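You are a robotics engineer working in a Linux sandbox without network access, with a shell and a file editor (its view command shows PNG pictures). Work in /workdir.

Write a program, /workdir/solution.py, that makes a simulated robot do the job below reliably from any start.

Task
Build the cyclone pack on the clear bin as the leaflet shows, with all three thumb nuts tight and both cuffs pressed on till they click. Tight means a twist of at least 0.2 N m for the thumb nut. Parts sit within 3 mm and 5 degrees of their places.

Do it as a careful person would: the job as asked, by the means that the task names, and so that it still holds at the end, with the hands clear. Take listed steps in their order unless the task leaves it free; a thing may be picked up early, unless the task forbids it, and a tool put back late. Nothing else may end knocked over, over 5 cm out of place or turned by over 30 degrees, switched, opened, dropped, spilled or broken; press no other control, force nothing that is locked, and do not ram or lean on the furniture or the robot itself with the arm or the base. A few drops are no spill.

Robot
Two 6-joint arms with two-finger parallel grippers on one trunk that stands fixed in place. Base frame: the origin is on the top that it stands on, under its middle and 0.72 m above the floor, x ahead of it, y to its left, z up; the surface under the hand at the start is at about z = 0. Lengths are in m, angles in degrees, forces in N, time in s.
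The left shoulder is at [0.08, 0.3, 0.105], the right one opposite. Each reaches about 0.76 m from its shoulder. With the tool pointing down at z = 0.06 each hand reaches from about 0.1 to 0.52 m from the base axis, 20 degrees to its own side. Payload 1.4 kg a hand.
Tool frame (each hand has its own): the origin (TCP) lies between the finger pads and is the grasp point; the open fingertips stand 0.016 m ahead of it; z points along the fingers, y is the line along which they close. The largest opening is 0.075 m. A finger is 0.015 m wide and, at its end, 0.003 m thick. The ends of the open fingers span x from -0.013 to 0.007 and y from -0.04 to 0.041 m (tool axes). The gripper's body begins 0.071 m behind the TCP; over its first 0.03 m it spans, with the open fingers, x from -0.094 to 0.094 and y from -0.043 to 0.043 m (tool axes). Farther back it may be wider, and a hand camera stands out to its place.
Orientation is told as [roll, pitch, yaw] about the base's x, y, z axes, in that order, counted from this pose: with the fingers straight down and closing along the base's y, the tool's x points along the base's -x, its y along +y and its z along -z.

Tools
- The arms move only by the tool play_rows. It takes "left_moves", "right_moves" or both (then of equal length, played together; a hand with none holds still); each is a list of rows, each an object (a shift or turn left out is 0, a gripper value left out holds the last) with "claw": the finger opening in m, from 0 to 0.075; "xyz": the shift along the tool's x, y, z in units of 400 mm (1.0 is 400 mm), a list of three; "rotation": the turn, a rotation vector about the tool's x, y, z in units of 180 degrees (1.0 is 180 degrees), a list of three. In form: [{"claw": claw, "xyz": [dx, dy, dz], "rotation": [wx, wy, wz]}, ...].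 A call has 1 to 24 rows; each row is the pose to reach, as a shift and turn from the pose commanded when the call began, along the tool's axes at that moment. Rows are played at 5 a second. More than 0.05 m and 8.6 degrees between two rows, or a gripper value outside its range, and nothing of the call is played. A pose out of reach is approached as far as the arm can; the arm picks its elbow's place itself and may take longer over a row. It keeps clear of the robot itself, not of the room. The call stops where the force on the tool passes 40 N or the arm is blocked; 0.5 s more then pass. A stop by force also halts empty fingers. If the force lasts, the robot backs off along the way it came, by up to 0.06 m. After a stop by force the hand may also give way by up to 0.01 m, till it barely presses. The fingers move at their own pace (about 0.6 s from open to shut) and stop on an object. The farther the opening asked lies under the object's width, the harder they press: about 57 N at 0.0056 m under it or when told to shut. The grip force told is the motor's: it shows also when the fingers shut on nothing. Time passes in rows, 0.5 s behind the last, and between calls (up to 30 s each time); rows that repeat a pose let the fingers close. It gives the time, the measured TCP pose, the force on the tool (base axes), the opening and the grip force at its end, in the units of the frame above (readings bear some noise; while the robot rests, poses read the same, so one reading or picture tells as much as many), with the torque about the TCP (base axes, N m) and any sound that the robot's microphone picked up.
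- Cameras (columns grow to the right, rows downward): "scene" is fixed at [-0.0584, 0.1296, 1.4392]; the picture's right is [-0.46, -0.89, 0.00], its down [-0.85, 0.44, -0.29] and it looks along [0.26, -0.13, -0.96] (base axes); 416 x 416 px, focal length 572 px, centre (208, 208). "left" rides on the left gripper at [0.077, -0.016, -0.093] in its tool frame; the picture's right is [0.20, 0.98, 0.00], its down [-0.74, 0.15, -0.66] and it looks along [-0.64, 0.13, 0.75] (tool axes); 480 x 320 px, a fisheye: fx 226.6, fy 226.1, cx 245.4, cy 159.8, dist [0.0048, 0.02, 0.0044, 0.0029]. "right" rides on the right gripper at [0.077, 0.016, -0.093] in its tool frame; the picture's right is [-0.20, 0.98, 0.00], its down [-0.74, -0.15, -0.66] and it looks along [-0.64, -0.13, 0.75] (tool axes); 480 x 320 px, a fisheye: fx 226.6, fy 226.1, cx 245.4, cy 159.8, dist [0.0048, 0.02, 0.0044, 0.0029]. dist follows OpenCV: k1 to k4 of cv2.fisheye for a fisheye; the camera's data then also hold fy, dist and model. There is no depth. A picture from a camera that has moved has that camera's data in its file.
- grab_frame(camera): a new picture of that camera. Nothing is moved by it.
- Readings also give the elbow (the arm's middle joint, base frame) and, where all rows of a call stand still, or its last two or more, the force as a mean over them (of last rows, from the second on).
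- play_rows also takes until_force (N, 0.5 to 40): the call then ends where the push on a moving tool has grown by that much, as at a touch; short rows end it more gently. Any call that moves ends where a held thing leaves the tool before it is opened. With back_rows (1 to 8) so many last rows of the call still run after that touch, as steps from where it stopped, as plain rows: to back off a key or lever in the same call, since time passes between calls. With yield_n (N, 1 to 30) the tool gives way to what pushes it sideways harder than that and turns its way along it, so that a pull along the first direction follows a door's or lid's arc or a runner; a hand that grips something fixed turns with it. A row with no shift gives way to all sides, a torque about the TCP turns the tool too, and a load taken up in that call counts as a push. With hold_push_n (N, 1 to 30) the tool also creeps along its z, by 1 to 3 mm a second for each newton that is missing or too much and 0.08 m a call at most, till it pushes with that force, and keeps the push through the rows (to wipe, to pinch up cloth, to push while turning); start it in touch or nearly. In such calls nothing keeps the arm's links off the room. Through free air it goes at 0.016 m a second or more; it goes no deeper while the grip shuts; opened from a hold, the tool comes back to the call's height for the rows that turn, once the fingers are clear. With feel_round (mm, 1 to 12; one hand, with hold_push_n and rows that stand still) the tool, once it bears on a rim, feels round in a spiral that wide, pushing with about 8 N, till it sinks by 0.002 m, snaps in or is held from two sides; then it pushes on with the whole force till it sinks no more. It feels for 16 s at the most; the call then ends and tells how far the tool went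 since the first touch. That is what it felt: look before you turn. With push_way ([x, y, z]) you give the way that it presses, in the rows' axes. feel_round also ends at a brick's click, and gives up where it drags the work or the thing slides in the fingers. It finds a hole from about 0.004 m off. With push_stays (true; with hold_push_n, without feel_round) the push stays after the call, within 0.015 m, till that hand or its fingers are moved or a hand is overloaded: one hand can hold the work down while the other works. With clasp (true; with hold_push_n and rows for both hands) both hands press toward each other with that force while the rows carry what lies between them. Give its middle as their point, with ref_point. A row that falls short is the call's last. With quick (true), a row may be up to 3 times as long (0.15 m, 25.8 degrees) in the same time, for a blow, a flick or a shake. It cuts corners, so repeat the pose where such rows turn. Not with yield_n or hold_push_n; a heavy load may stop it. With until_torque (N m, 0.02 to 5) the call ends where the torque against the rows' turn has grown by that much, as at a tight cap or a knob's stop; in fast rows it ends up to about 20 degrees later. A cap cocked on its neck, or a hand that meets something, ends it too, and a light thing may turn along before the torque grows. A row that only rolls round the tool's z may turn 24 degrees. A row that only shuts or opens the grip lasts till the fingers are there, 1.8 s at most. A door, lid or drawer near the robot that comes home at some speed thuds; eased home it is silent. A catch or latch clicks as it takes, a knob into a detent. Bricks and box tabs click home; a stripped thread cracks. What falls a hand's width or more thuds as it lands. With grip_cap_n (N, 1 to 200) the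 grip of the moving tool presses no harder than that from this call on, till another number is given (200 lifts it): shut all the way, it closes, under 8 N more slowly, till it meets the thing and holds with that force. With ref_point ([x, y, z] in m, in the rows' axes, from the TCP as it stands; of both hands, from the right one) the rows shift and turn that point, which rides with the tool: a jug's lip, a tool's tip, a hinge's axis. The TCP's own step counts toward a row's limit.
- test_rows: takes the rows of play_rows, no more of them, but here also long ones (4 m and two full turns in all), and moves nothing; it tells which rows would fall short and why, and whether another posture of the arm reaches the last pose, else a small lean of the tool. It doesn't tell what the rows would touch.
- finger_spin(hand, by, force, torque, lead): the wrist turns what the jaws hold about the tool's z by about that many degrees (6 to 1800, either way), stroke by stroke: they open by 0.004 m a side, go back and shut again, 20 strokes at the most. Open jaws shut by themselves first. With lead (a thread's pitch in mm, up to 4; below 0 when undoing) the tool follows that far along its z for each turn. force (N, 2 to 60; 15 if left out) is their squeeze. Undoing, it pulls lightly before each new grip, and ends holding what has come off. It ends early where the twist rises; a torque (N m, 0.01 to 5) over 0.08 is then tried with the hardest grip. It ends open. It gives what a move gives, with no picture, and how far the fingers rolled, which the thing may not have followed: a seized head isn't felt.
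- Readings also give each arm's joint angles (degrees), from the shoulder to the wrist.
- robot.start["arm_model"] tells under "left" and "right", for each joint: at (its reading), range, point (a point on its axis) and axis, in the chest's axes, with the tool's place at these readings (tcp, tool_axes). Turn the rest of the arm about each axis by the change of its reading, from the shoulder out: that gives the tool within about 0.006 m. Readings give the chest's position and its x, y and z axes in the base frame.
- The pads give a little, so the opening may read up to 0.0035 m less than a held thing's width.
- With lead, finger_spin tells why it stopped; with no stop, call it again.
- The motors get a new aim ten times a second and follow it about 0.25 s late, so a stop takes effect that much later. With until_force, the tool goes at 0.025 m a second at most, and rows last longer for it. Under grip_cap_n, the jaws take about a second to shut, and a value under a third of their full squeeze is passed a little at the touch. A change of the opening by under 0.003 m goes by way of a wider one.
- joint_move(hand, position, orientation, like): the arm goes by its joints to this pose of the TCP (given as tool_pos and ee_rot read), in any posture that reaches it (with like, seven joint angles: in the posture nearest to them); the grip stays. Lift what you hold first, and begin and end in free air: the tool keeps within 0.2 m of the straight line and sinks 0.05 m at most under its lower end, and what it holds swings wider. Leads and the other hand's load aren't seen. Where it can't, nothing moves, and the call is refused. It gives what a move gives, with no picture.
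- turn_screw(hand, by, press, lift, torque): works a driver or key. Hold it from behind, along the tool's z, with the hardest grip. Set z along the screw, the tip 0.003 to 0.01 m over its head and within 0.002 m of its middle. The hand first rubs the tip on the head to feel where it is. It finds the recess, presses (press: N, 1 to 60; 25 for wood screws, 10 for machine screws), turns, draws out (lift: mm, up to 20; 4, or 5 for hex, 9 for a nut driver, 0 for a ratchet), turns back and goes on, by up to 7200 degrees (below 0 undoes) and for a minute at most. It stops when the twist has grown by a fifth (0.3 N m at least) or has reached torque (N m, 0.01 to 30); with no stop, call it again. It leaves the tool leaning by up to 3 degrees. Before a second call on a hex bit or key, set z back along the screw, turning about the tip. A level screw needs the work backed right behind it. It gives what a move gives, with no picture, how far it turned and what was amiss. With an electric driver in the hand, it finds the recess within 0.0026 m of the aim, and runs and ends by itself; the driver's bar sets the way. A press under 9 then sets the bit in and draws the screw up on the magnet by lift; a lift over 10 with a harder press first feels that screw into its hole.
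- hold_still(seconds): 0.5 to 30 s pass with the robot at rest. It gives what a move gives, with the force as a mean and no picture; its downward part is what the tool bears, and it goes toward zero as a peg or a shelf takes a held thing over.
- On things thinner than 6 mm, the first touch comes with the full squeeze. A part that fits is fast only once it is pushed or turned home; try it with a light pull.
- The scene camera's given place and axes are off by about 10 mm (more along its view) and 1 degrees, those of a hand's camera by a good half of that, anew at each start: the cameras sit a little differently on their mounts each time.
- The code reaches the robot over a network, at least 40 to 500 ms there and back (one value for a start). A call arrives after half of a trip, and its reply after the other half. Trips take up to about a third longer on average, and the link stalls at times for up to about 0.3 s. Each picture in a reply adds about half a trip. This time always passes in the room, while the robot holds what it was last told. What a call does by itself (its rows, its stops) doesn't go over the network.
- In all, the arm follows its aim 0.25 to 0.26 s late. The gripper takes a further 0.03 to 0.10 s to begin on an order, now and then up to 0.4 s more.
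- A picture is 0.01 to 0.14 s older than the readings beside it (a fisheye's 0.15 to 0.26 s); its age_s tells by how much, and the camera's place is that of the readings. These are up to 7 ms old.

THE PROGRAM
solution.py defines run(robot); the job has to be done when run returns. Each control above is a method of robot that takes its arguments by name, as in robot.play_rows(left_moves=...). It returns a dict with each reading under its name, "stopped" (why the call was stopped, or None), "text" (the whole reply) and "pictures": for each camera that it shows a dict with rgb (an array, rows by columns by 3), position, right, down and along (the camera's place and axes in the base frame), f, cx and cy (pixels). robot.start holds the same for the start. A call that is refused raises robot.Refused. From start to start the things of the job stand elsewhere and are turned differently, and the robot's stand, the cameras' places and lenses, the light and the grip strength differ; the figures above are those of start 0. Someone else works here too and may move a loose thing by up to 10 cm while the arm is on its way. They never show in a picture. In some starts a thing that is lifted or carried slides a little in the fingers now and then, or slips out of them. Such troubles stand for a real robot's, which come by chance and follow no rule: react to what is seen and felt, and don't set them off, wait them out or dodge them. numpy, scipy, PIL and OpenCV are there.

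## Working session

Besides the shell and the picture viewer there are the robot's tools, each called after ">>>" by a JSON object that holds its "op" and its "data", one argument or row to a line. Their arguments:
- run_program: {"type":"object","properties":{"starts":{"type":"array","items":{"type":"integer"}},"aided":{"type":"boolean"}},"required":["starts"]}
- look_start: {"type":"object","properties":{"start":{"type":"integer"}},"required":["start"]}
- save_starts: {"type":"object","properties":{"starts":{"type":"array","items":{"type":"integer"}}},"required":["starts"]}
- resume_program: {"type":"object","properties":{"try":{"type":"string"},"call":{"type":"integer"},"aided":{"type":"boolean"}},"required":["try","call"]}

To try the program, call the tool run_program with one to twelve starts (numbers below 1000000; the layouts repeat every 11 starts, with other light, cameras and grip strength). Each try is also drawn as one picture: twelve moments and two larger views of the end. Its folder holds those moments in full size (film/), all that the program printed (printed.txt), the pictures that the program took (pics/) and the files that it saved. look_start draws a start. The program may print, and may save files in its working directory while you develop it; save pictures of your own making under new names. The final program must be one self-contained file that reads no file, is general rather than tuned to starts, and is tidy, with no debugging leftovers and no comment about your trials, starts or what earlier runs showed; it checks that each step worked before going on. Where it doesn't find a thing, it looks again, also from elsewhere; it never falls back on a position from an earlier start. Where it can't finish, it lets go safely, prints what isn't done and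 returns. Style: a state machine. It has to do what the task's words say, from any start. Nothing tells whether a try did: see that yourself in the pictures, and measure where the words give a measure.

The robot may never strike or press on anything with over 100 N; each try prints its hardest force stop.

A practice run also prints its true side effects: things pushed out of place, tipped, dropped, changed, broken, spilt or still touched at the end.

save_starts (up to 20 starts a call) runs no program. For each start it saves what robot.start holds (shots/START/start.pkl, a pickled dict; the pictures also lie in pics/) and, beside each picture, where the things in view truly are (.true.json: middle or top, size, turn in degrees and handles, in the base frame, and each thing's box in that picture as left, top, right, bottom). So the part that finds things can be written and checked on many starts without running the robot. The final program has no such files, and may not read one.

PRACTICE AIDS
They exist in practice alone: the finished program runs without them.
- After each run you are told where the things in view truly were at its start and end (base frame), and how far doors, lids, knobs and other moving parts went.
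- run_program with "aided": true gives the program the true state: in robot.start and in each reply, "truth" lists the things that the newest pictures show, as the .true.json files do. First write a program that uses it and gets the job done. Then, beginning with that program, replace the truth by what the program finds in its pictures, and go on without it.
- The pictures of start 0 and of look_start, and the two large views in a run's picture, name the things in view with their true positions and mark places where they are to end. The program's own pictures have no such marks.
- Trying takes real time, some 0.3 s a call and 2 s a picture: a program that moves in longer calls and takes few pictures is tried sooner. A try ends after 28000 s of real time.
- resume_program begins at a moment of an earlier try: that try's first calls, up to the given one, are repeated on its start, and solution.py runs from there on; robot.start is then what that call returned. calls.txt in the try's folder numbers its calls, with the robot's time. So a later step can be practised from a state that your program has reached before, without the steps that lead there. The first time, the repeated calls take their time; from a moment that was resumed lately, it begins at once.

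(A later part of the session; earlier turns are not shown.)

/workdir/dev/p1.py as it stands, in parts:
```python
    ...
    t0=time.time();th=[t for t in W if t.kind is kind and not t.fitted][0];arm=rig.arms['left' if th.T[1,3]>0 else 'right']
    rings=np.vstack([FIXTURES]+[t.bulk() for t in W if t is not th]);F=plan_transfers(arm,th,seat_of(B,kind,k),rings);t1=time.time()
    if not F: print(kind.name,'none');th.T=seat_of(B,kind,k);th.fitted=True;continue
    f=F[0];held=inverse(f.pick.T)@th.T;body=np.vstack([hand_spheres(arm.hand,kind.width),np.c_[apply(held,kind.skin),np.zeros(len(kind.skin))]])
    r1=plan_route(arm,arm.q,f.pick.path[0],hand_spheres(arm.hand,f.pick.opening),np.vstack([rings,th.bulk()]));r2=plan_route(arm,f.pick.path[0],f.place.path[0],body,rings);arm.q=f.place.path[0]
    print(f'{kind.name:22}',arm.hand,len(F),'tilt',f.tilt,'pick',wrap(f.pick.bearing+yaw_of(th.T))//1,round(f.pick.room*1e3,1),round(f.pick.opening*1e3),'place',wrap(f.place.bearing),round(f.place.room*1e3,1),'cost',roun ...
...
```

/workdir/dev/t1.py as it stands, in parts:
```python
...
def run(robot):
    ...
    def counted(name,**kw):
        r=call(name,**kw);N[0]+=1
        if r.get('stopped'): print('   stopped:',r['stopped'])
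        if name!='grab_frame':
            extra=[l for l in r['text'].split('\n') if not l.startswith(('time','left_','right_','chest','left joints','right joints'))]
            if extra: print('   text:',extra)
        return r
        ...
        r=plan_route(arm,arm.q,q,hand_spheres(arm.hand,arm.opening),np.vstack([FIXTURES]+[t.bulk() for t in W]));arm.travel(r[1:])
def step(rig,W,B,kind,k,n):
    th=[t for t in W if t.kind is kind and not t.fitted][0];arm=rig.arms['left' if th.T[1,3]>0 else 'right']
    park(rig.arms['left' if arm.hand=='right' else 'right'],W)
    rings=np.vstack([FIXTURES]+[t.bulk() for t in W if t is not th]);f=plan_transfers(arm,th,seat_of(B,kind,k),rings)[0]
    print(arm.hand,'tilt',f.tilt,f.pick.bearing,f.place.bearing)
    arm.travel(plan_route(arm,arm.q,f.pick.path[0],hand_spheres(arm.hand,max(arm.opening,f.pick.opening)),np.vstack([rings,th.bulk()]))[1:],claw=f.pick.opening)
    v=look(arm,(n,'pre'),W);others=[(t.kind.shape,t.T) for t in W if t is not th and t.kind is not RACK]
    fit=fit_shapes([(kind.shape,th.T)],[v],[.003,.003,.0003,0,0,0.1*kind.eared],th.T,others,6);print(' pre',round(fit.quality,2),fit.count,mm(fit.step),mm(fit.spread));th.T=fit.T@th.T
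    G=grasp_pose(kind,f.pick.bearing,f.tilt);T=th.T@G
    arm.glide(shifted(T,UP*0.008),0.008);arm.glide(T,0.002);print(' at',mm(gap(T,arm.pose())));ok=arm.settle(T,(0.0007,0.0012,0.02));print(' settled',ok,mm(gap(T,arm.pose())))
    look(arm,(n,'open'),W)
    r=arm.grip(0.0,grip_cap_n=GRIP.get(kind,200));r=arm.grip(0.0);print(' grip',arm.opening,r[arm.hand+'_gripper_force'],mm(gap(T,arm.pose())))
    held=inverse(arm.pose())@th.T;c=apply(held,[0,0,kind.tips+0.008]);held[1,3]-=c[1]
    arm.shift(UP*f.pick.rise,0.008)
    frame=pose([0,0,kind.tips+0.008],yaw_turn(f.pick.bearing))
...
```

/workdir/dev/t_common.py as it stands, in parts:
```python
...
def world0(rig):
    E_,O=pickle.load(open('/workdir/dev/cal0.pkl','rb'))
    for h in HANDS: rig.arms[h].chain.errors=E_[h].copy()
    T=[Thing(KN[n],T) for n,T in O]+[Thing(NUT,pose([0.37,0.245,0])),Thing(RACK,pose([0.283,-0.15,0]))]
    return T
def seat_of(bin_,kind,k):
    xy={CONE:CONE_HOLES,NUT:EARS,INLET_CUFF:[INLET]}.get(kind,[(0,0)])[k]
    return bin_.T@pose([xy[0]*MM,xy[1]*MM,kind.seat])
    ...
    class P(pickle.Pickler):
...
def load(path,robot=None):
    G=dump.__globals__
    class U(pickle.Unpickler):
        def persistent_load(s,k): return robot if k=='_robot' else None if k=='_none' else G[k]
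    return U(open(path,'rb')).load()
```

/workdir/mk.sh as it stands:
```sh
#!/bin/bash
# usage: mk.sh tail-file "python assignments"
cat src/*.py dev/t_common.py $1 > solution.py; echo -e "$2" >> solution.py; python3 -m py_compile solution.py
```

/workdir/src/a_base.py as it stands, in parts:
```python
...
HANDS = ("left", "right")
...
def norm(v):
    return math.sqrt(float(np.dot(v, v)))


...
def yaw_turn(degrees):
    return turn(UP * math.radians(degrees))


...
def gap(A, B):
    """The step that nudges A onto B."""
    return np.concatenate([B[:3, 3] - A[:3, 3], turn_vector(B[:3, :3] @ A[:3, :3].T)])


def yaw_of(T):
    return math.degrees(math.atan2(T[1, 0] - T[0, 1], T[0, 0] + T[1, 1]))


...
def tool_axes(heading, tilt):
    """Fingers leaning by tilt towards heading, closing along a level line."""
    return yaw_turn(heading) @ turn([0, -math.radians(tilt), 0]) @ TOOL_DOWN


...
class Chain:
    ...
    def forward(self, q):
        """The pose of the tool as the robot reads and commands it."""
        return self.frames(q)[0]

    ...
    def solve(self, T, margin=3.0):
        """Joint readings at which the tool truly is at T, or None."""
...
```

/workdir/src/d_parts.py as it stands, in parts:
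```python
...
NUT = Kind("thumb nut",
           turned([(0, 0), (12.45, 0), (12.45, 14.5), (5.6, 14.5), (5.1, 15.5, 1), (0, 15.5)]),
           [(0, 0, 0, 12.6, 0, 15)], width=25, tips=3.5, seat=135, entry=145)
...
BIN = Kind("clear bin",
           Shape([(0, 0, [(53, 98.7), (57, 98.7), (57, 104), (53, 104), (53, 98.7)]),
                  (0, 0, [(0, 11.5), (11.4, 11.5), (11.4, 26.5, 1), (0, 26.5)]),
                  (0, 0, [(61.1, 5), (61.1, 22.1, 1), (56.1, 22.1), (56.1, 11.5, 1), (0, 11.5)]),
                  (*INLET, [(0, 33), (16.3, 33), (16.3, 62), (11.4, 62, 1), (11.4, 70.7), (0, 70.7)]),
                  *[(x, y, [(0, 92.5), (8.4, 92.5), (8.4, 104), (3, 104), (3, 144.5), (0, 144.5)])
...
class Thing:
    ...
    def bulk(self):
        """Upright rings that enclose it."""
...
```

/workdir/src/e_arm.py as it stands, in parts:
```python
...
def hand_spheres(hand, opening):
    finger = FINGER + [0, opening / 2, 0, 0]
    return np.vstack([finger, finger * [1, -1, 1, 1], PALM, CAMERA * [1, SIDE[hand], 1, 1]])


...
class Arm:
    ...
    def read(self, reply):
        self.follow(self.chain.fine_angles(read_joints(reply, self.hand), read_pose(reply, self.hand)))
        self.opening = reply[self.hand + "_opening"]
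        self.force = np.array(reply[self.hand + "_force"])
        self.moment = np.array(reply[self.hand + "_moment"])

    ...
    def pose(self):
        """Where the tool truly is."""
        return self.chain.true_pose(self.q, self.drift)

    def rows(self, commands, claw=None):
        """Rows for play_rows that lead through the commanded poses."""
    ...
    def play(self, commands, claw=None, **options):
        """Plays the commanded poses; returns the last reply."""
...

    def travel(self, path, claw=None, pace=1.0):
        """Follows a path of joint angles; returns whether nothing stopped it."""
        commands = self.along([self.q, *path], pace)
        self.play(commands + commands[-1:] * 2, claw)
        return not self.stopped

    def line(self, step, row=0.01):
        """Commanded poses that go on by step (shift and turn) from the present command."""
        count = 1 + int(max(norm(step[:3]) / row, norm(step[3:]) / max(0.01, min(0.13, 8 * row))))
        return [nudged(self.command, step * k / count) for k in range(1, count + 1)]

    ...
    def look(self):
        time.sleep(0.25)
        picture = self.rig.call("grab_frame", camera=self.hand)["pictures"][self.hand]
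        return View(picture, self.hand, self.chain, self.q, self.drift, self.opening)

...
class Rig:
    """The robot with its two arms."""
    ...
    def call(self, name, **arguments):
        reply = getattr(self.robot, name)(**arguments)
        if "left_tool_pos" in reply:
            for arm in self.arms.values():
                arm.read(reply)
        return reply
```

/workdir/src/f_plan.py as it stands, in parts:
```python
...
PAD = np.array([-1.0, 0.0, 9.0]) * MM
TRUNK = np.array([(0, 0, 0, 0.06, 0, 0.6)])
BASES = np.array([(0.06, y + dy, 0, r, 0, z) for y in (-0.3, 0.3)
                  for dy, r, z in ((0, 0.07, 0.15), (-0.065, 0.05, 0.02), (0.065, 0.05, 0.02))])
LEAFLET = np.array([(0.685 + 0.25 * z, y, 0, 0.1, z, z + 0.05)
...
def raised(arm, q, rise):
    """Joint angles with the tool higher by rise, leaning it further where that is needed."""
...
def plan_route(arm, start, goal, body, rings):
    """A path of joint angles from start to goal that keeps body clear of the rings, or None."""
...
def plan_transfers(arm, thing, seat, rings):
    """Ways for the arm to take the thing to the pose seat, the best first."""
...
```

```bash
cd /workdir; cat > dev/q2.py <<'E'
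from dv import *
exec(open('/workdir/dev/t_common.py').read())
class R: start=pickle.load(open('shots/0/start.pkl','rb'))
rig=Rig(R);W=world0(rig);B=[t for t in W if t.kind is BIN][0]
print(np.degrees(rig.arms['left'].chain.limits).round(0).tolist())
for h in HANDS:
  arm=rig.arms[h];print(h,np.degrees(arm.chain.errors[:6]).round(1))
  for k in range(3):
    S=seat_of(B,NUT,k);out=S[:3,3]-arm.chain.points[0];hd=math.degrees(math.atan2(out[1],out[0]))
    for z in (0.148,0.165):
      s=''
      for tilt in (0,4,8,12,16,20,26,32):
        ok=[b for b in range(-180,180,5) if arm.chain.solve(pose([S[0,3],S[1,3],z],tool_axes(hd+b,tilt)),1.0) is not None]
        s+=f' t{tilt}:{(min(ok),max(ok)) if ok else None}'
      print(k,z,round(norm(out[:2]),3),s)
E
python3 dev/q2.py
```

```text
[[-148.0, 173.0], [-88.0, 118.0], [2.0, 175.0], [-88.0, 88.0], [2.0, 178.0], [-118.0, 118.0]]
left [-0.   0.1 -0.6 -1.3  0.   6.3]
0 0.148 0.484  t0:None t4:None t8:None t12:None t16:None t20:(-5, 5) t26:(-45, 45) t32:(-55, 55)
0 0.165 0.484  t0:None t4:None t8:None t12:None t16:None t20:None t26:(-35, 35) t32:(-50, 50)
1 0.148 0.365  t0:(-115, 125) t4:(-85, 90) t8:(-85, 85) t12:(-85, 85) t16:(-85, 85) t20:(-85, 85) t26:(-80, 85) t32:(-80, 80)
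1 0.165 0.365  t0:None t4:None t8:(-45, 45) t12:(-65, 65) t16:(-70, 70) t20:(-75, 75) t26:(-75, 75) t32:(-75, 75)
2 0.148 0.453  t0:None t4:None t8:None t12:None t16:(-25, 30) t20:(-50, 50) t26:(-60, 60) t32:(-65, 65)
2 0.165 0.453  t0:None t4:None t8:None t12:None t16:None t20:(-35, 35) t26:(-55, 55) t32:(-60, 60)
right [-0.5 -0.7 -0.4  2.3 -2.1  0.9]
0 0.148 0.484  t0:None t4:None t8:None t12:None t16:None t20:(-30, 30) t26:(-55, 55) t32:(-60, 65)
0 0.165 0.484  t0:None t4:None t8:None t12:None t16:None t20:None t26:(-45, 45) t32:(-55, 60)
1 0.148 0.454  t0:None t4:None t8:None t12:None t16:(-45, 50) t20:(-60, 60) t26:(-65, 70) t32:(-70, 70)
1 0.165 0.454  t0:None t4:None t8:None t12:None t16:(-20, 25) t20:(-45, 50) t26:(-60, 60) t32:(-65, 65)
2 0.148 0.365  t0:(-120, 120) t4:(-120, 120) t8:(-115, 115) t12:(-100, 105) t16:(-95, 95) t20:(-90, 95) t26:(-90, 90) t32:(-85, 85)
2 0.165 0.365  t0:(-120, 120) t4:(-80, 80) t8:(-85, 85) t12:(-85, 85) t16:(-80, 85) t20:(-80, 85) t26:(-80, 85) t32:(-80, 80)
```

```bash
cd /workdir; python3 - <<'E'
import re
s=open('src/f_plan.py').read()
s=s.replace("TRUNK = np.array([(0, 0, 0, 0.06, 0, 0.6)])","TRUNK = np.array([(0, 0, 0, 0.05, 0, 0.6)])")
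s=s.replace("((0, 0.07, 0.15),","((0, 0.052, 0.15),")
open('src/f_plan.py','w').write(s)
s=open('src/e_arm.py').read()
s=s.replace('''    def travel(self,''','''    def allows(self, path):
        """Whether the robot itself finds nothing against a path of joint angles from here."""
        path = [self.q, *path]
        spans = np.array([np.abs(b - a).max() for a, b in zip(path, path[1:])]) + 1e-6
        counts = 1 + (spans / spans.sum() * (24 - len(spans))).astype(int)
        poses = [self.chain.forward(a + (b - a) * k / count)
                 for a, b, count in zip(path, path[1:], counts) for k in range(1, count + 1)]
        return "fall short" not in self.rig.call("test_rows", **{self.hand + "_moves": self.rows(poses)})["text"]

    def travel(self,''')
open('src/e_arm.py','w').write(s)
s=open('dev/t1.py').read()
s=s.replace("f=plan_transfers(arm,th,seat_of(B,kind,k),rings)[0]","F=plan_transfers(arm,th,seat_of(B,kind,k),rings)\n    for f in F:\n        if arm.allows([raised(arm,f.pick.path[0],0.03),*f.pick.path]): break\n        print('   refused',f.tilt,f.pick.bearing)")
s=s.replace("if name!='grab_frame':","if name not in('grab_frame','test_rows'):")
open('dev/t1.py','w').write(s)
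E
python3 dev/p1.py; ./mk.sh dev/t1.py "RESUME='/workdir/runs/010_start0/state5.pkl';LAST=15"; tail -5 runs/010_start0/calls.txt | cut -c1-200
```

```text
red dust tube          left 15 tilt 20 pick -30.0 28.5 48 place -45.0 15.5 cost 0.48 routes 2 4 t 0.2 0.3
green inlet cuff       right 12 tilt 26 pick 1.0 15.8 47 place 0.0 9.2 cost 0.9 routes 3 3 t 0.6 0.3
mesh shroud            left 14 tilt 20 pick -45.0 40.8 72 place -45.0 11.2 cost 0.31 routes 2 3 t 0.1 0.2
black cone carrier     left 5 tilt 20 pick -10.0 15.2 31 place -45.0 32.3 cost 0.53 routes 2 3 t 0.1 0.2
purple cone            right 34 tilt 26 pick 30.0 14.4 41 place 45.0 3.4 cost 1.61 routes 4 4 t 0.6 0.5
purple cone            right 14 tilt 26 pick 120.0 9.0 41 place 60.0 3.4 cost 2.39 routes 2 3 t 0.5 0.2
purple cone            right 38 tilt 20 pick -30.0 17.9 41 place 45.0 3.3 cost 1.45 routes 2 3 t 0.6 0.2
purple cone            right 58 tilt 20 pick 0.0 23.3 41 place 45.0 3.3 cost 1.44 routes 2 3 t 0.8 0.2
purple cone            right 53 tilt 20 pick -15.0 19.8 41 place 30.0 3.3 cost 1.45 routes 2 2 t 0.8 0.2
purple cone            right 44 tilt 20 pick 0.0 23.3 41 place 60.0 3.3 cost 1.58 routes 2 2 t 0.7 0.1
orange gasket          left 22 tilt 20 pick -46.0 56.0 40 place -45.0 7.4 cost 0.78 routes 3 3 t 0.2 0.2
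grey vortex plate      right 21 tilt 20 pick 36.0 51.3 48 place 45.0 6.8 cost 0.75 routes 2 3 t 0.2 0.2
white pleated filter   right 11 tilt 20 pick 75.0 38.5 60 place 45.0 8.7 cost 0.46 routes 2 3 t 0.1 0.2
blue foam sleeve       left 9 tilt 26 pick -75.0 18.9 73 place -45.0 9.1 cost 0.65 routes 4 3 t 0.2 0.2
purple filter lid      right 4 tilt 26 pick -20.0 56.0 48 place 45.0 8.9 cost 0.78 routes 3 3 t 0.1 0.2
thumb nut              left 1 tilt 46 pick -90.0 4.0 41 place 0.0 7.7 cost 2.83 routes 4 4 t 0.7 0.6
thumb nut              right 10 tilt 32 pick 75.0 19.2 41 place 105.0 8.8 cost 1.14 routes 3 4 t 0.5 0.3
thumb nut              left 56 tilt 32 pick 0.0 56.0 41 place -105.0 8.8 cost 1.21 routes 3 3 t 0.5 0.3
yellow outlet cuff     right 17 tilt 26 pick -44.0 13.5 47 place 45.0 7.5 cost 1.05 routes 3 3 t 0.3 0.4
118 180.2 s play_rows
119 180.6 s grab_frame
120 182.1 s play_rows
121 184.3 s play_rows
122 184.7 s grab_frame
```

>>> {"op": "resume_program", "data": {
  "try": "010_start0",
  "call": 122,
  "aided": true
}}

```text
start 0: the program crashed; ended at 184 s after 0 calls; force stops 0; side effects: none; picture: runs/012_start0/film.png
truly, at the start (base frame, m): red dust tube middle [0.243, 0.09, 0.039], turned -56.0 degrees; mesh shroud middle [0.147, 0.116, 0.026], turned 93.0 degrees; black cone carrier middle [0.256, 0.241, 0.022], turned -174.0 degrees; purple cone middle [0.373, -0.118, 0.022], turned 17.0 degrees; purple cone middle [0.137, -0.222, 0.022], turned 64.0 degrees; purple cone middle [0.243, -0.34, 0.022], turned 123.0 degrees; purple cone middle [0.189, -0.209, 0.022], turned 9.0 degrees; purple cone middle [0.237, -0.285, 0.022], turned 178.0 degrees; purple cone middle [0.487, -0.354, 0.022], turned -19.0 degrees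; orange gasket middle [0.476, 0.255, 0.008], turned -90.0 degrees; grey vortex plate middle [0.416, -0.245, 0.018], turned -90.0 degrees; white pleated filter middle [0.15, -0.078, 0.016], turned 153.0 degrees; blue foam sleeve middle [0.131, 0.013, 0.016], turned 73.0 degrees; purple filter lid middle [0.571, -0.216, 0.03], turned 86.0 degrees; thumb nut middle [0.334, 0.092, 0.008], turned 107.0 degrees; thumb nut middle [0.53, -0.003, 0.008], turned -124.0 degrees
truly, at the end (base frame, m): red dust tube middle [0.37, -0.001, 0.053], turned -69.0 degrees; mesh shroud middle [0.37, 0.0, 0.066], turned 108.0 degrees; black cone carrier middle [0.365, -0.009, 0.126], turned 150.0 degrees; purple cone middle [0.404, 0.019, 0.101], turned 31.0 degrees; purple cone middle [0.137, -0.222, 0.022], turned 64.0 degrees; purple cone middle [0.243, -0.34, 0.022], turned 123.0 degrees; purple cone middle [0.189, -0.209, 0.022], turned 9.0 degrees; purple cone middle [0.237, -0.285, 0.022], turned 178.0 degrees; purple cone middle [0.487, -0.354, 0.022], turned -19.0 degrees; orange gasket middle [0.476, 0.255, 0.008], turned -90.0 degrees; grey vortex plate middle [0.416, -0.245, 0.018], turned -90.0 degrees; white pleated filter middle [0.15, -0.078, 0.016], turned 153.0 degrees; blue foam sleeve middle [0.131, 0.013, 0.016], turned 73.0 degrees; purple filter lid middle [0.571, -0.216, 0.03], turned 86.0 degrees; thumb nut middle [0.334, 0.092, 0.008], turned 107.0 degrees; thumb nut middle [0.53, -0.003, 0.008], turned -124.0 degrees
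== 5 purple cone call 122
Traceback (most recent call last):
  File "solution.py", line 1210, in run
    print('==',n,kind.name,'call',N[0]);step(rig,W,B,kind,k,n)
                                        ~~~~^^^^^^^^^^^^^^^^^^
  File "solution.py", line 1223, in step
    if arm.allows([raised(arm,f.pick.path[0],0.03),*f.pick.path]): break
       ~~~~~~~~~~^^^^^^^^^^^^^^^^^^^^^^^^^^^^^^^^^^^^^^^^^^^^^^^^
  File "solution.py", line 939, in allows
    spans = np.array([np.abs(b - a).max() for a, b in zip(path, path[1:])]) + 1e-6
                             ~~^~~
TypeError: unsupported operand type(s) for -: 'NoneType' and 'float'
```

```bash
cd /workdir; python3 - <<'E'
s=open('dev/t1.py').read()
s=s.replace("if arm.allows([raised(arm,f.pick.path[0],0.03),*f.pick.path]): break","route=plan_route(arm,arm.q,f.pick.path[0],hand_spheres(arm.hand,max(arm.opening,f.pick.opening)),np.vstack([rings,th.bulk()]))\n        if route and arm.allows([*route[1:],f.pick.path[1]]): break")
s=s.replace("arm.travel(plan_route(arm,arm.q,f.pick.path[0],hand_spheres(arm.hand,max(arm.opening,f.pick.opening)),np.vstack([rings,th.bulk()]))[1:],claw","arm.travel(route[1:],claw")
open('dev/t1.py','w').write(s)
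E
./mk.sh dev/t1.py "RESUME='/workdir/runs/010_start0/state5.pkl';LAST=15"
```

```text
(no output)
```

>>> {"op": "resume_program", "data": {
  "try": "010_start0",
  "call": 122,
  "aided": true
}}

```text
start 0: the program crashed; ended at 494 s after 196 calls; force stops 0; side effects: cy vortex is still touched; picture: runs/013_start0/film.png
truly, at the start (base frame, m): red dust tube middle [0.243, 0.09, 0.039], turned -56.0 degrees; mesh shroud middle [0.147, 0.116, 0.026], turned 93.0 degrees; black cone carrier middle [0.256, 0.241, 0.022], turned -174.0 degrees; purple cone middle [0.373, -0.118, 0.022], turned 17.0 degrees; purple cone middle [0.137, -0.222, 0.022], turned 64.0 degrees; purple cone middle [0.243, -0.34, 0.022], turned 123.0 degrees; purple cone middle [0.189, -0.209, 0.022], turned 9.0 degrees; purple cone middle [0.237, -0.285, 0.022], turned 178.0 degrees; purple cone middle [0.487, -0.354, 0.022], turned -19.0 degrees; orange gasket middle [0.476, 0.255, 0.008], turned -90.0 degrees; grey vortex plate middle [0.416, -0.245, 0.018], turned -90.0 degrees; white pleated filter middle [0.15, -0.078, 0.016], turned 153.0 degrees; blue foam sleeve middle [0.131, 0.013, 0.016], turned 73.0 degrees; purple filter lid middle [0.571, -0.216, 0.03], turned 86.0 degrees; thumb nut middle [0.334, 0.092, 0.008], turned 107.0 degrees; thumb nut middle [0.53, -0.003, 0.008], turned -124.0 degrees
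truly, at the end (base frame, m): red dust tube middle [0.37, -0.001, 0.053], turned -69.0 degrees; mesh shroud middle [0.37, 0.0, 0.066], turned 108.0 degrees; black cone carrier middle [0.364, -0.011, 0.126], turned 150.0 degrees; purple cone middle [0.403, 0.018, 0.101], turned 31.0 degrees; purple cone middle [0.369, 0.037, 0.101], turned -7.0 degrees; purple cone middle [0.337, 0.018, 0.101], turned -157.0 degrees; purple cone middle [0.337, -0.021, 0.101], turned 57.0 degrees; purple cone middle [0.371, -0.039, 0.101], turned -137.0 degrees; purple cone middle [0.403, -0.019, 0.101], turned 40.0 degrees; orange gasket middle [0.467, 0.163, 0.008], turned -87.0 degrees; grey vortex plate middle [0.378, -0.002, 0.141], turned -70.0 degrees; white pleated filter middle [0.15, -0.078, 0.016], turned 153.0 degrees; blue foam sleeve middle [0.131, 0.013, 0.016], turned 73.0 degrees; purple filter lid middle [0.571, -0.216, 0.03], turned 86.0 degrees; thumb nut middle [0.334, 0.092, 0.008], turned 107.0 degrees; thumb nut middle [0.53, -0.003, 0.008], turned -124.0 degrees
.29  0.88 -6.84 -0.76  0.88  0.63]
  settled False [-0.97  0.55  0.24  0.08  0.1   0.06]
  hover 0.28 213 [ 0.4  -0.54 -0.08 -0.15  0.04  0.57] [0.19 0.14 0.19 0.19 0.27 0.3 ]
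  pack 0.31 170 [ 0.67 -0.17 -0.19  0.1   0.04 -0.05] [0.12 0.11 0.37 0.09 0.15 0.09]
  part off [-0.94  0.28  0.67 -0.09  0.14  0.61]
   before [-0.94  0.28 25.67 -0.09  0.14  0.61] [ 0.1  0.4 -0.6] [0.   0.02 0.01] 0.0316
   stopped: stopped in row 11 (right hand): the force on the tool changed by as much as was asked; the commanded pose now lies on the row's line, as far along as the tool got
   text: ["stopped in row 11 (right hand): the force on the tool changed by as much as was asked; the commanded pose now lies on the row's line, as far along as the tool got"]
   down [-1.65 -0.55  9.73  0.65 -0.62  0.62] [-1.  -1.3 -1. ] [-0.01  0.04  0.  ] 0.0316
   text: ['the right tool went since the first touch: [-0.0001, 0.0002, -0.002]']
   felt [ 1.14  3.7   7.06  7.95 -7.53  0.39] [-0.5 -0.5  8. ] [ 0.15  0.14 -0.03] 0.0305
   down2 [ 2.    4.9   6.3   9.5  -8.85 -0.06] [-1.3 -0.3 15.1] [-0.1   0.22 -0.03] 0.0304
   opened [ 4.58  5.41  6.    9.62 -9.66  0.17] [-2.3 -1.4 11.9] [0.   0.03 0.  ] 0.0394
== 12 white pleated filter call 316
right tilt 20 75 45
Traceback (most recent call last):
  File "solution.py", line 1210, in run
    print('==',n,kind.name,'call',N[0]);step(rig,W,B,kind,k,n)
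                                        ~~~~^^^^^^^^^^^^^^^^^^
  File "solution.py", line 1227, in step
    arm.travel(route[1:],claw=f.pick.opening)
    ~~~~~~~~~~^^^^^^^^^^^^^^^^^^^^^^^^^^^^^^^
  File "solution.py", line 948, in travel
    self.play(commands + commands[-1:] * 2, claw)
    ~~~~~~~~~^^^^^^^^^^^^^^^^^^^^^^^^^^^^^^^^^^^^
  File "solution.py", line 912, in play
    reply = self.rig.call("play_rows", **{self.hand + "_moves": self.rows(chunk, claw)}, **options)
  File "solution.py", line 1188, in counted
    r=call(name,**kw);N[0]+=1
  File "solution.py", line 1001, in call
    reply = getattr(self.robot, name)(**arguments)
Refused: row 1 steps farther than a row can; nothing moved
```

```bash
cd /workdir; grep -v "text: \[\"stopped" runs/013_start0/printed.txt | cut -c1-170 | head -150
```

```text
== 5 purple cone call 122
   refused 26 120
   refused 20 120
right tilt 20 135 60
 pre 0.72 86 [ 0.12 -0.68  0.12  0.    0.    0.  ] [0.18 0.2  0.26 0.   0.   0.  ]
   text: ["right hand out of reach, approached as far as the arm can: row 4 (row 4: the arm would meet the robot's body; short by 0.003 m and 0.0 degrees)"]
 at [ 0.74 -0.45  3.54 -0.45 -0.2   0.14]
   text: ["right hand out of reach, approached as far as the arm can: row 2 (row 2: the arm would meet the robot's body; short by 0.003 m and 0.0 degrees)"]
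   text: ["right hand out of reach, approached as far as the arm can: row 2 (row 2: the arm would meet the robot's body; short by 0.003 m and 0.0 degrees)"]
   text: ["right hand out of reach, approached as far as the arm can: row 3 (row 3: the arm would meet the robot's body; short by 0.003 m and 0.0 degrees)"]
 settled False [ 0.68 -0.5   3.44 -0.46 -0.18  0.15]
 grip 0.0231 57.3 [ 0.67 -0.44  3.31 -0.33 -0.13  0.13]
  lifted 0.58 71 [-0.34 -0.48 -0.11 -0.12 -1.16  0.  ] [0.41 0.12 0.31 0.24 0.45 0.  ]
  hover 0.52 70 [ 0.03  0.   -0.18  0.1  -0.61  0.  ] [0.39 0.11 0.32 0.25 0.4  0.  ]
  pack 0.39 441 [ 0.29  0.2   1.56  0.09 -0.1   0.13] [0.12 0.12 0.2  0.1  0.14 0.1 ]
  part off [ 1.38 -1.52  2.11  0.13  0.67 -0.49]
  settled True [ 0.31 -0.06 -1.97  0.01  0.1   0.08]
  hover 0.52 69 [ 0.2  -0.07  0.26  0.08 -0.59  0.  ] [0.4  0.11 0.33 0.24 0.38 0.  ]
  pack 0.4 438 [-0.2   0.44  1.45  0.06 -0.1   0.13] [0.12 0.12 0.19 0.1  0.13 0.09]
  part off [ 0.86 -0.18 -1.41  0.01  0.08  0.09]
   before [ 0.86 -0.18 33.59  0.01  0.08  0.09] [-1.1 -1.9 -1.8] [ 0.02 -0.06  0.02] 0.023
   down [ 1.2  -0.36  0.48  0.61 -0.63  0.1 ] [3.  4.1 4.9] [-0.1   0.07  0.  ] 0.023
   opened [ 0.6  -0.3  -0.83  0.5  -0.53  0.16] [ 0.2 -0.4  0.4] [-0.02  0.01  0.02] 0.0315
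== 6 purple cone call 149
right tilt 20 330 45
 pre 0.69 85 [-0.58 -0.34 -0.07  0.    0.    0.  ] [0.21 0.16 0.26 0.   0.   0.  ]
 at [-0.18 -0.03 -0.24  0.31  0.17  0.04]
 settled True [-0.18 -0.03 -0.24  0.31  0.17  0.04]
 grip 0.023 57.1 [-0.22 -0.03 -0.37  0.32  0.22  0.04]
  lifted 0.66 66 [ 0.09  0.21 -0.01 -0.07 -0.83  0.  ] [0.38 0.11 0.3  0.23 0.36 0.  ]
  hover 0.49 67 [-0.48 -0.07 -0.31  0.08 -0.29  0.  ] [0.41 0.12 0.31 0.25 0.44 0.  ]
  pack 0.35 605 [-0.01 -0.54  1.15 -0.   -0.12  0.04] [0.12 0.08 0.18 0.09 0.12 0.07]
  part off [ 0.66 -0.43 -0.09 -0.05  0.75 -0.32]
  settled True [ 0.01  0.24 -0.86 -0.1   0.25  0.14]
  hover 0.48 66 [-0.19 -0.17  0.06  0.07 -0.23  0.  ] [0.41 0.12 0.31 0.25 0.44 0.  ]
  pack 0.37 609 [ 0.08  0.17  1.1   0.04 -0.16  0.07] [0.12 0.08 0.18 0.09 0.11 0.07]
  part off [-0.08 -0.45 -0.44 -0.19  0.33  0.1 ]
   before [-0.08 -0.45 34.56 -0.19  0.33  0.1 ] [ 0.5  1.6 -0.2] [-0.01  0.04  0.03] 0.0229
   down [-0.21  0.33  0.34  0.73 -0.69  0.26] [1.7 0.8 3.6] [-0.07  0.04  0.02] 0.0229
   opened [-0.48 -0.02 -1.76  0.68 -0.64  0.26] [ 0.4 -0.1  0.6] [-0.02  0.    0.  ] 0.0319
== 7 purple cone call 171
right tilt 20 0 45
 pre 0.74 85 [-0.62 -0.26 -0.02  0.    0.    0.  ] [0.26 0.07 0.26 0.   0.   0.  ]
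 at [0.73 0.45 0.62 0.36 0.26 0.05]
 settled True [ 0.1  -0.    0.05  0.19  0.03  0.08]
 grip 0.0241 57.3 [ 0.1   0.16  0.05  0.27  0.03 -0.12]
  lifted 0.58 69 [-0.25 -0.54  0.59 -0.62 -1.14  0.  ] [0.4  0.11 0.31 0.22 0.39 0.  ]
  hover 0.54 69 [-0.1  -0.29  0.12 -0.24 -1.27  0.  ] [0.43 0.11 0.34 0.22 0.39 0.  ]
  pack 0.41 654 [-0.15 -0.49  1.33  0.1  -0.01  0.08] [0.09 0.12 0.17 0.09 0.1  0.08]
  part off [ 2.1  -0.63 -0.39  0.28  0.01 -0.36]
  settled False [-0.84  0.98  0.27  0.06  0.06  0.1 ]
  hover 0.56 69 [-0.32 -0.29  0.05 -0.26 -1.24  0.  ] [0.42 0.11 0.33 0.22 0.39 0.  ]
  pack 0.4 637 [-0.65 -0.26  1.43  0.08  0.01  0.19] [0.1  0.12 0.17 0.09 0.1  0.08]
  part off [-0.58  0.7   0.09  0.04  0.05 -0.  ]
   before [-0.58  0.7  35.09  0.04  0.05 -0.  ] [-0.7 -0.9 -0.7] [0.05 0.02 0.01] 0.0241
   stopped: stopped in row 15 (right hand): the force on the tool changed by as much as was asked; the commanded pose now lies on the row's line, as far along as the tool
   down [ 0.24  0.78 -0.23  0.27 -0.28 -0.1 ] [-1.4 -1.4 -0.9] [0.03 0.   0.  ] 0.0241
   opened [-0.16  0.38  0.67  0.2  -0.21 -0.11] [-0.7 -0.5 -1.5] [ 0.02 -0.02  0.01] 0.0319
== 8 purple cone call 196
right tilt 20 345 30
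 pre 0.7 86 [-0.38 -0.21 -0.08  0.    0.    0.  ] [0.24 0.11 0.26 0.   0.   0.  ]
 at [ 1.4  -1.35  2.77 -0.31 -0.15  0.12]
 settled False [-0.04  0.   -1.25 -0.1   0.04 -0.1 ]
 grip 0.0237 56.9 [ 0.08  0.01 -0.73  0.16 -0.12 -0.12]
  lifted 0.66 68 [ 0.05  0.09  0.2   0.04 -0.94  0.  ] [0.39 0.11 0.29 0.22 0.37 0.  ]
  hover 0.5 68 [-0.46 -0.48  0.04 -0.1  -0.95  0.  ] [0.42 0.12 0.33 0.23 0.41 0.  ]
  pack 0.36 660 [ 0.46 -0.41  1.61 -0.02  0.03 -0.31] [0.09 0.1  0.14 0.08 0.1  0.07]
  part off [ 1.13 -0.11 -4.34 -0.75 -0.02  0.41]
  settled False [-0.08 -0.92  0.76  0.17 -0.09 -0.  ]
  hover 0.47 67 [-0.44 -0.29  0.18 -0.02 -0.72  0.  ] [0.42 0.13 0.33 0.24 0.43 0.  ]
  pack 0.36 674 [ 0.15 -0.12  1.62 -0.04  0.06 -0.32] [0.09 0.1  0.14 0.08 0.1  0.07]
  part off [ 0.09 -0.9   0.9   0.15  0.12  0.01]
   before [ 0.09 -0.9  35.9   0.15  0.12  0.01] [-0.8 -0.3  0.6] [-0.02 -0.02  0.  ] 0.0237
   down [ 0.98 -0.36 -0.75  0.26  0.01 -0.01] [-1.5 -1.6  2.9] [-0.04  0.   -0.02] 0.0235
   opened [ 0.98 -0.52 -2.49  0.36 -0.15 -0.05] [-0.4  1.1  0.9] [-0.01  0.02  0.  ] 0.0317
== 9 purple cone call 224
right tilt 20 0 60
 pre 0.69 85 [ 0.08 -0.5   0.12  0.    0.    0.  ] [0.25 0.08 0.26 0.   0.   0.  ]
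 at [ 2.49 -0.09  4.11 -0.65 -0.16 -0.09]
 settled False [-0.59 -0.47 -1.78  0.08  0.18  0.18]
 grip 0.023 57.0 [-1.46 -0.15 -0.97  0.16  0.14 -0.08]
  lifted 0.58 65 [-0.76 -0.4  -0.04 -0.17 -0.52  0.  ] [0.41 0.12 0.31 0.23 0.4  0.  ]
  hover 0.54 66 [-0.98 -0.33  0.3  -0.11 -0.4   0.  ] [0.41 0.12 0.32 0.23 0.38 0.  ]
  pack 0.43 584 [ 0.4  -0.18  2.1  -0.23  0.03  0.26] [0.04 0.1  0.12 0.08 0.07 0.06]
  part off [ 2.51 -0.45 -5.99 -0.63  0.44 -0.38]
  settled False [ 0.37  1.14  0.98  0.34 -0.4   0.18]
  hover 0.48 65 [-1.02 -0.37 -0.08  0.02 -0.45  0.  ] [0.42 0.12 0.32 0.25 0.39 0.  ]
  pack 0.44 580 [ 0.34  0.04  1.71 -0.24  0.1   0.23] [0.04 0.1  0.12 0.08 0.07 0.06]
  part off [ 0.77  1.28  1.07  0.46 -0.38  0.2 ]
   before [ 0.77  1.28 36.07  0.46 -0.38  0.2 ] [ 1.1 -0.4  0.8] [0.   0.   0.02] 0.023
   down [ 0.55  0.94 -1.21  0.46 -0.34  0.12] [1.7 1.3 4.6] [-0.02  0.06 -0.02] 0.023
   opened [ 0.71  1.61 -2.82  0.67 -0.43  0.13] [1.3 0.9 2.1] [ 0.    0.08 -0.03] 0.032
== 10 orange gasket call 252
left tilt 20 315 315
 pre 0.04 264 [-1.25 -1.12  0.    0.    0.   -1.39] [0.54 0.47 0.29 0.   0.   0.44]
 at [ 2.02  3.86  4.13  0.26 -0.38  1.05]
 settled False [-0.56 -1.16 -1.59  0.06  0.13 -0.28]
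 grip 0.0 43.7 [-0.33 -1.19 -1.56  0.06  0.08 -0.27]
  lifted 0.09 241 [-0.03  0.02  0.21  0.04 -0.69  0.13] [0.53 0.24 0.43 0.24 0.56 0.52]
  hover 0.07 241 [-0.38  0.1  -0.38  0.12  1.06  0.15] [0.48 0.24 0.41 0.26 0.47 0.39]
  pack 0.4 357 [ 0.63  0.34  1.63 -0.15  0.11  0.05] [0.09 0.1  0.21 0.07 0.13 0.07]
  part off [-0.34  3.92  1.79  1.25  0.71  0.45]
  settled False [-0.9  -0.45  0.23 -0.06 -0.   -0.2 ]
  hover 0.09 240 [-0.07 -0.06 -0.33 -0.13  0.79  1.14] [0.36 0.2  0.36 0.24 0.44 0.39]
  pack 0.39 320 [ 0.29  0.44  1.46 -0.14  0.16 -0.03] [0.1  0.11 0.22 0.07 0.14 0.08]
  part off [-0.47 -1.02  0.46 -0.45 -0.05  0.86]
   before [-0.47 -1.02 29.46 -0.45 -0.05  0.86] [ 1.2 -0.8  0.6] [0. 0. 0.] 0.0
   stopped: stopped in row 12 (left hand): the force on the tool changed by as much as was asked; the commanded pose now lies on the row's line, as far along as the tool 
   down [-1.44  0.07 19.17 -1.75 -1.41  0.83] [-1.3  1.4  0.5] [ 0.   -0.01  0.01] 0.0
   text: ['the left tool went since the first touch: [0.0005, -0.0005, -0.0002]']
   felt [-0.36 -2.31 17.73 -4.73 -3.76  0.66] [-6.2  5.3  8.6] [-0.05  0.02  0.04] 0.0
   stopped: stopped in row 10 (left hand): the force on the tool changed by as much as was asked; the commanded pose now lies on the row's line, as far along as the tool 
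   down2 [-0.15 -1.93 19.29 -7.05 -5.98  0.65] [ 1.2 -1.4  2.1] [ 0.02  0.04 -0.01] 0.0
   opened [ 0.28 -2.33 19.06 -6.96 -5.89  0.65] [-0.8  0.7 -1.1] [-0.01 -0.01 -0.02] 0.0307
== 11 grey vortex plate call 284
right tilt 20 285 45
 pre 0.24 264 [-0.03  0.07 -0.07  0.    0.   -1.09] [0.16 0.3  0.24 0.   0.   0.25]
 at [ 1.05  0.55  1.05 -0.6   0.25  0.81]
 settled True [-0.18  0.19 -0.85  0.02  0.05 -0.2 ]
 grip 0.0316 56.9 [-1.04  0.24 -0.96  0.11  0.07 -0.19]
  lifted 0.24 214 [ 0.04 -0.6   0.03 -0.18  0.39  0.04] [0.22 0.16 0.22 0.2  0.29 0.24]
  hover 0.31 214 [ 0.48 -0.27 -0.34 -0.11 -0.1   0.08] [0.19 0.13 0.18 0.17 0.25 0.25]
  pack 0.32 187 [ 0.66 -0.19 -0.03  0.05  0.    0.01] [0.11 0.11 0.33 0.09 0.14 0.09]
  part off [-0.29  0.88 -6.84 -0.76  0.88  0.63]
  settled False [-0.97  0.55  0.24  0.08  0.1   0.06]
  hover 0.28 213 [ 0.4  -0.54 -0.08 -0.15  0.04  0.57] [0.19 0.14 0.19 0.19 0.27 0.3 ]
  pack 0.31 170 [ 0.67 -0.17 -0.19  0.1   0.04 -0.05] [0.12 0.11 0.37 0.09 0.15 0.09]
  part off [-0.94  0.28  0.67 -0.09  0.14  0.61]
   before [-0.94  0.28 25.67 -0.09  0.14  0.61] [ 0.1  0.4 -0.6] [0.   0.02 0.01] 0.0316
   stopped: stopped in row 11 (right hand): the force on the tool changed by as much as was asked; the commanded pose now lies on the row's line, as far along as the tool
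   down [-1.65 -0.55  9.73  0.65 -0.62  0.62] [-1.  -1.3 -1. ] [-0.01  0.04  0.  ] 0.0316
   text: ['the right tool went since the first touch: [-0.0001, 0.0002, -0.002]']
   felt [ 1.14  3.7   7.06  7.95 -7.53  0.39] [-0.5 -0.5  8. ] [ 0.15  0.14 -0.03] 0.0305
   down2 [ 2.    4.9   6.3   9.5  -8.85 -0.06] [-1.3 -0.3 15.1] [-0.1   0.22 -0.03] 0.0304
   opened [ 4.58  5.41  6.    9.62 -9.66  0.17] [-2.3 -1.4 11.9] [0.   0.03 0.  ] 0.0394
== 12 white pleated filter call 316
right tilt 20 75 45
Traceback (most recent call last):
  File "solution.py", line 1210, in run
    print('==',n,kind.name,'call',N[0]);step(rig,W,B,kind,k,n)
                                        ~~~~^^^^^^^^^^^^^^^^^^
  File "solution.py", line 1227, in step
    arm.travel(route[1:],claw=f.pick.opening)
    ~~~~~~~~~~^^^^^^^^^^^^^^^^^^^^^^^^^^^^^^^
  File "solution.py", line 948, in travel
    self.play(commands + commands[-1:] * 2, claw)
```

View /workdir/runs/013_start0/film.png

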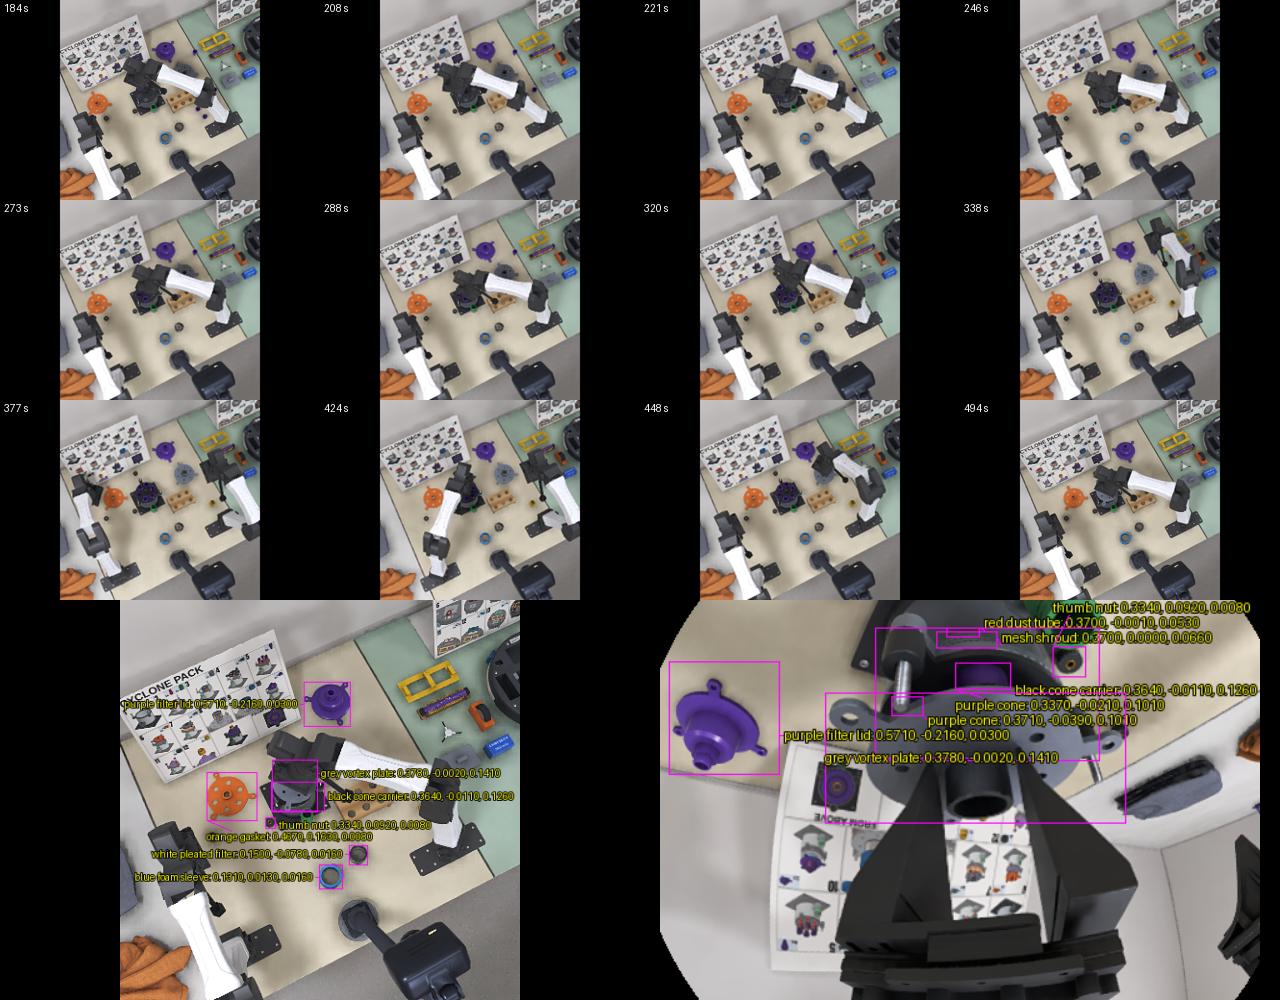

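```bash
cd /workdir; python3 - <<'E'
s=open('src/e_arm.py').read()
s=s.replace("""        self.play(commands + commands[-1:] * 2, claw)
""","""        self.play(self.line(gap(self.command, commands[0]), 0.04) + commands[1:] + commands[-1:] * 2, claw)
""")
open('src/e_arm.py','w').write(s)
s=open('dev/t1.py').read()
s=s.replace("        if r.get('stopped'): print('   stopped:',r['stopped'])","        if 'truth' in r: TR[:]=r['truth']\n        if r.get('stopped'): print('   stopped:',r['stopped'][:90])")
s=s.replace("if not l.startswith(('time',","if not l.startswith(('stopped in','time',")
s=s.replace("LOG=[]","""LOG=[];TR=[]
def true_pose(th):
    best=None
    for t in TR:
        if t['name']!=th.kind.name: continue
        T=pose([*t['middle'][:2],0],yaw_turn(t[YK(t)]+90))
        if th.kind.eared: T=T@pose([-0.0111,0,0])
        if t['middle'][2]<0.05 and (best is None or norm(T[:3,3]-th.T[:3,3])<norm(best[:3,3]-th.T[:3,3])): best=T
    return best
def YK(t): return [k for k in t if 'turn' in k or 'yaw' in k][0]
""")
s=s.replace("def step(rig,W,B,kind,k,n):","def step(rig,W,B,kind,k,n,again=False):")
s=s.replace("    v=look(arm,(n,'pre'),W);","""    v=look(arm,(n,'pre'),W);P=true_pose(th)
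    if P is None: rig.call('grab_frame',camera='scene');P=true_pose(th)
    if P is not None and not again and (kind.eared or norm(P[:3,3]-th.T[:3,3])>0.004):
        print(' truth',P[:3,3],yaw_of(P),'had',th.T[:3,3],yaw_of(th.T));th.T=P;return step(rig,W,B,kind,k,n,True)
    """)
open('dev/t1.py','w').write(s)
import json,glob
print(json.load(open(glob.glob('shots/0/pics/*scene.true.json')[0])) if 0 else open(glob.glob('shots/0/**/*scene.true.json',recursive=True)[0]).read()[:500])
E
./mk.sh dev/t1.py "RESUME='/workdir/runs/013_start0/state10.pkl';LAST=15"
```

```text
{"time_s": 0.0, "things": [{"name": "red dust tube", "centre": [0.243, 0.09, 0.039], "size": [0.048, 0.048, 0.078], "yaw": -56.0, "tilt": 0, "foot_top_z": [0.0, 0.078], "box": [162, 250, 181, 271]}, {"name": "mesh shroud", "centre": [0.147, 0.116, 0.026], "size": [0.056, 0.056, 0.052], "yaw": 93.0, "tilt": 0, "foot_top_z": [0.0, 0.052], "box": [166, 287, 190, 313]}, {"name": "black cone carrier", "centre": [0.256, 0.241, 0.022], "size": [0.138, 0.135, 0.043], "yaw": -174.0, "tilt": 0, "foot_top_
```

```bash
cd /workdir; sed -i "s/'middle'/'centre'/g" dev/t1.py; sed -i "s/if 'truth' in r: TR\[:\]=r\['truth'\]/if 'truth' in r: TR[:]=r['truth']['things'] if isinstance(r['truth'],dict) else r['truth']/" dev/t1.py; ./mk.sh dev/t1.py "RESUME='/workdir/runs/013_start0/state10.pkl';LAST=15"
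```

```text
(no output)
```

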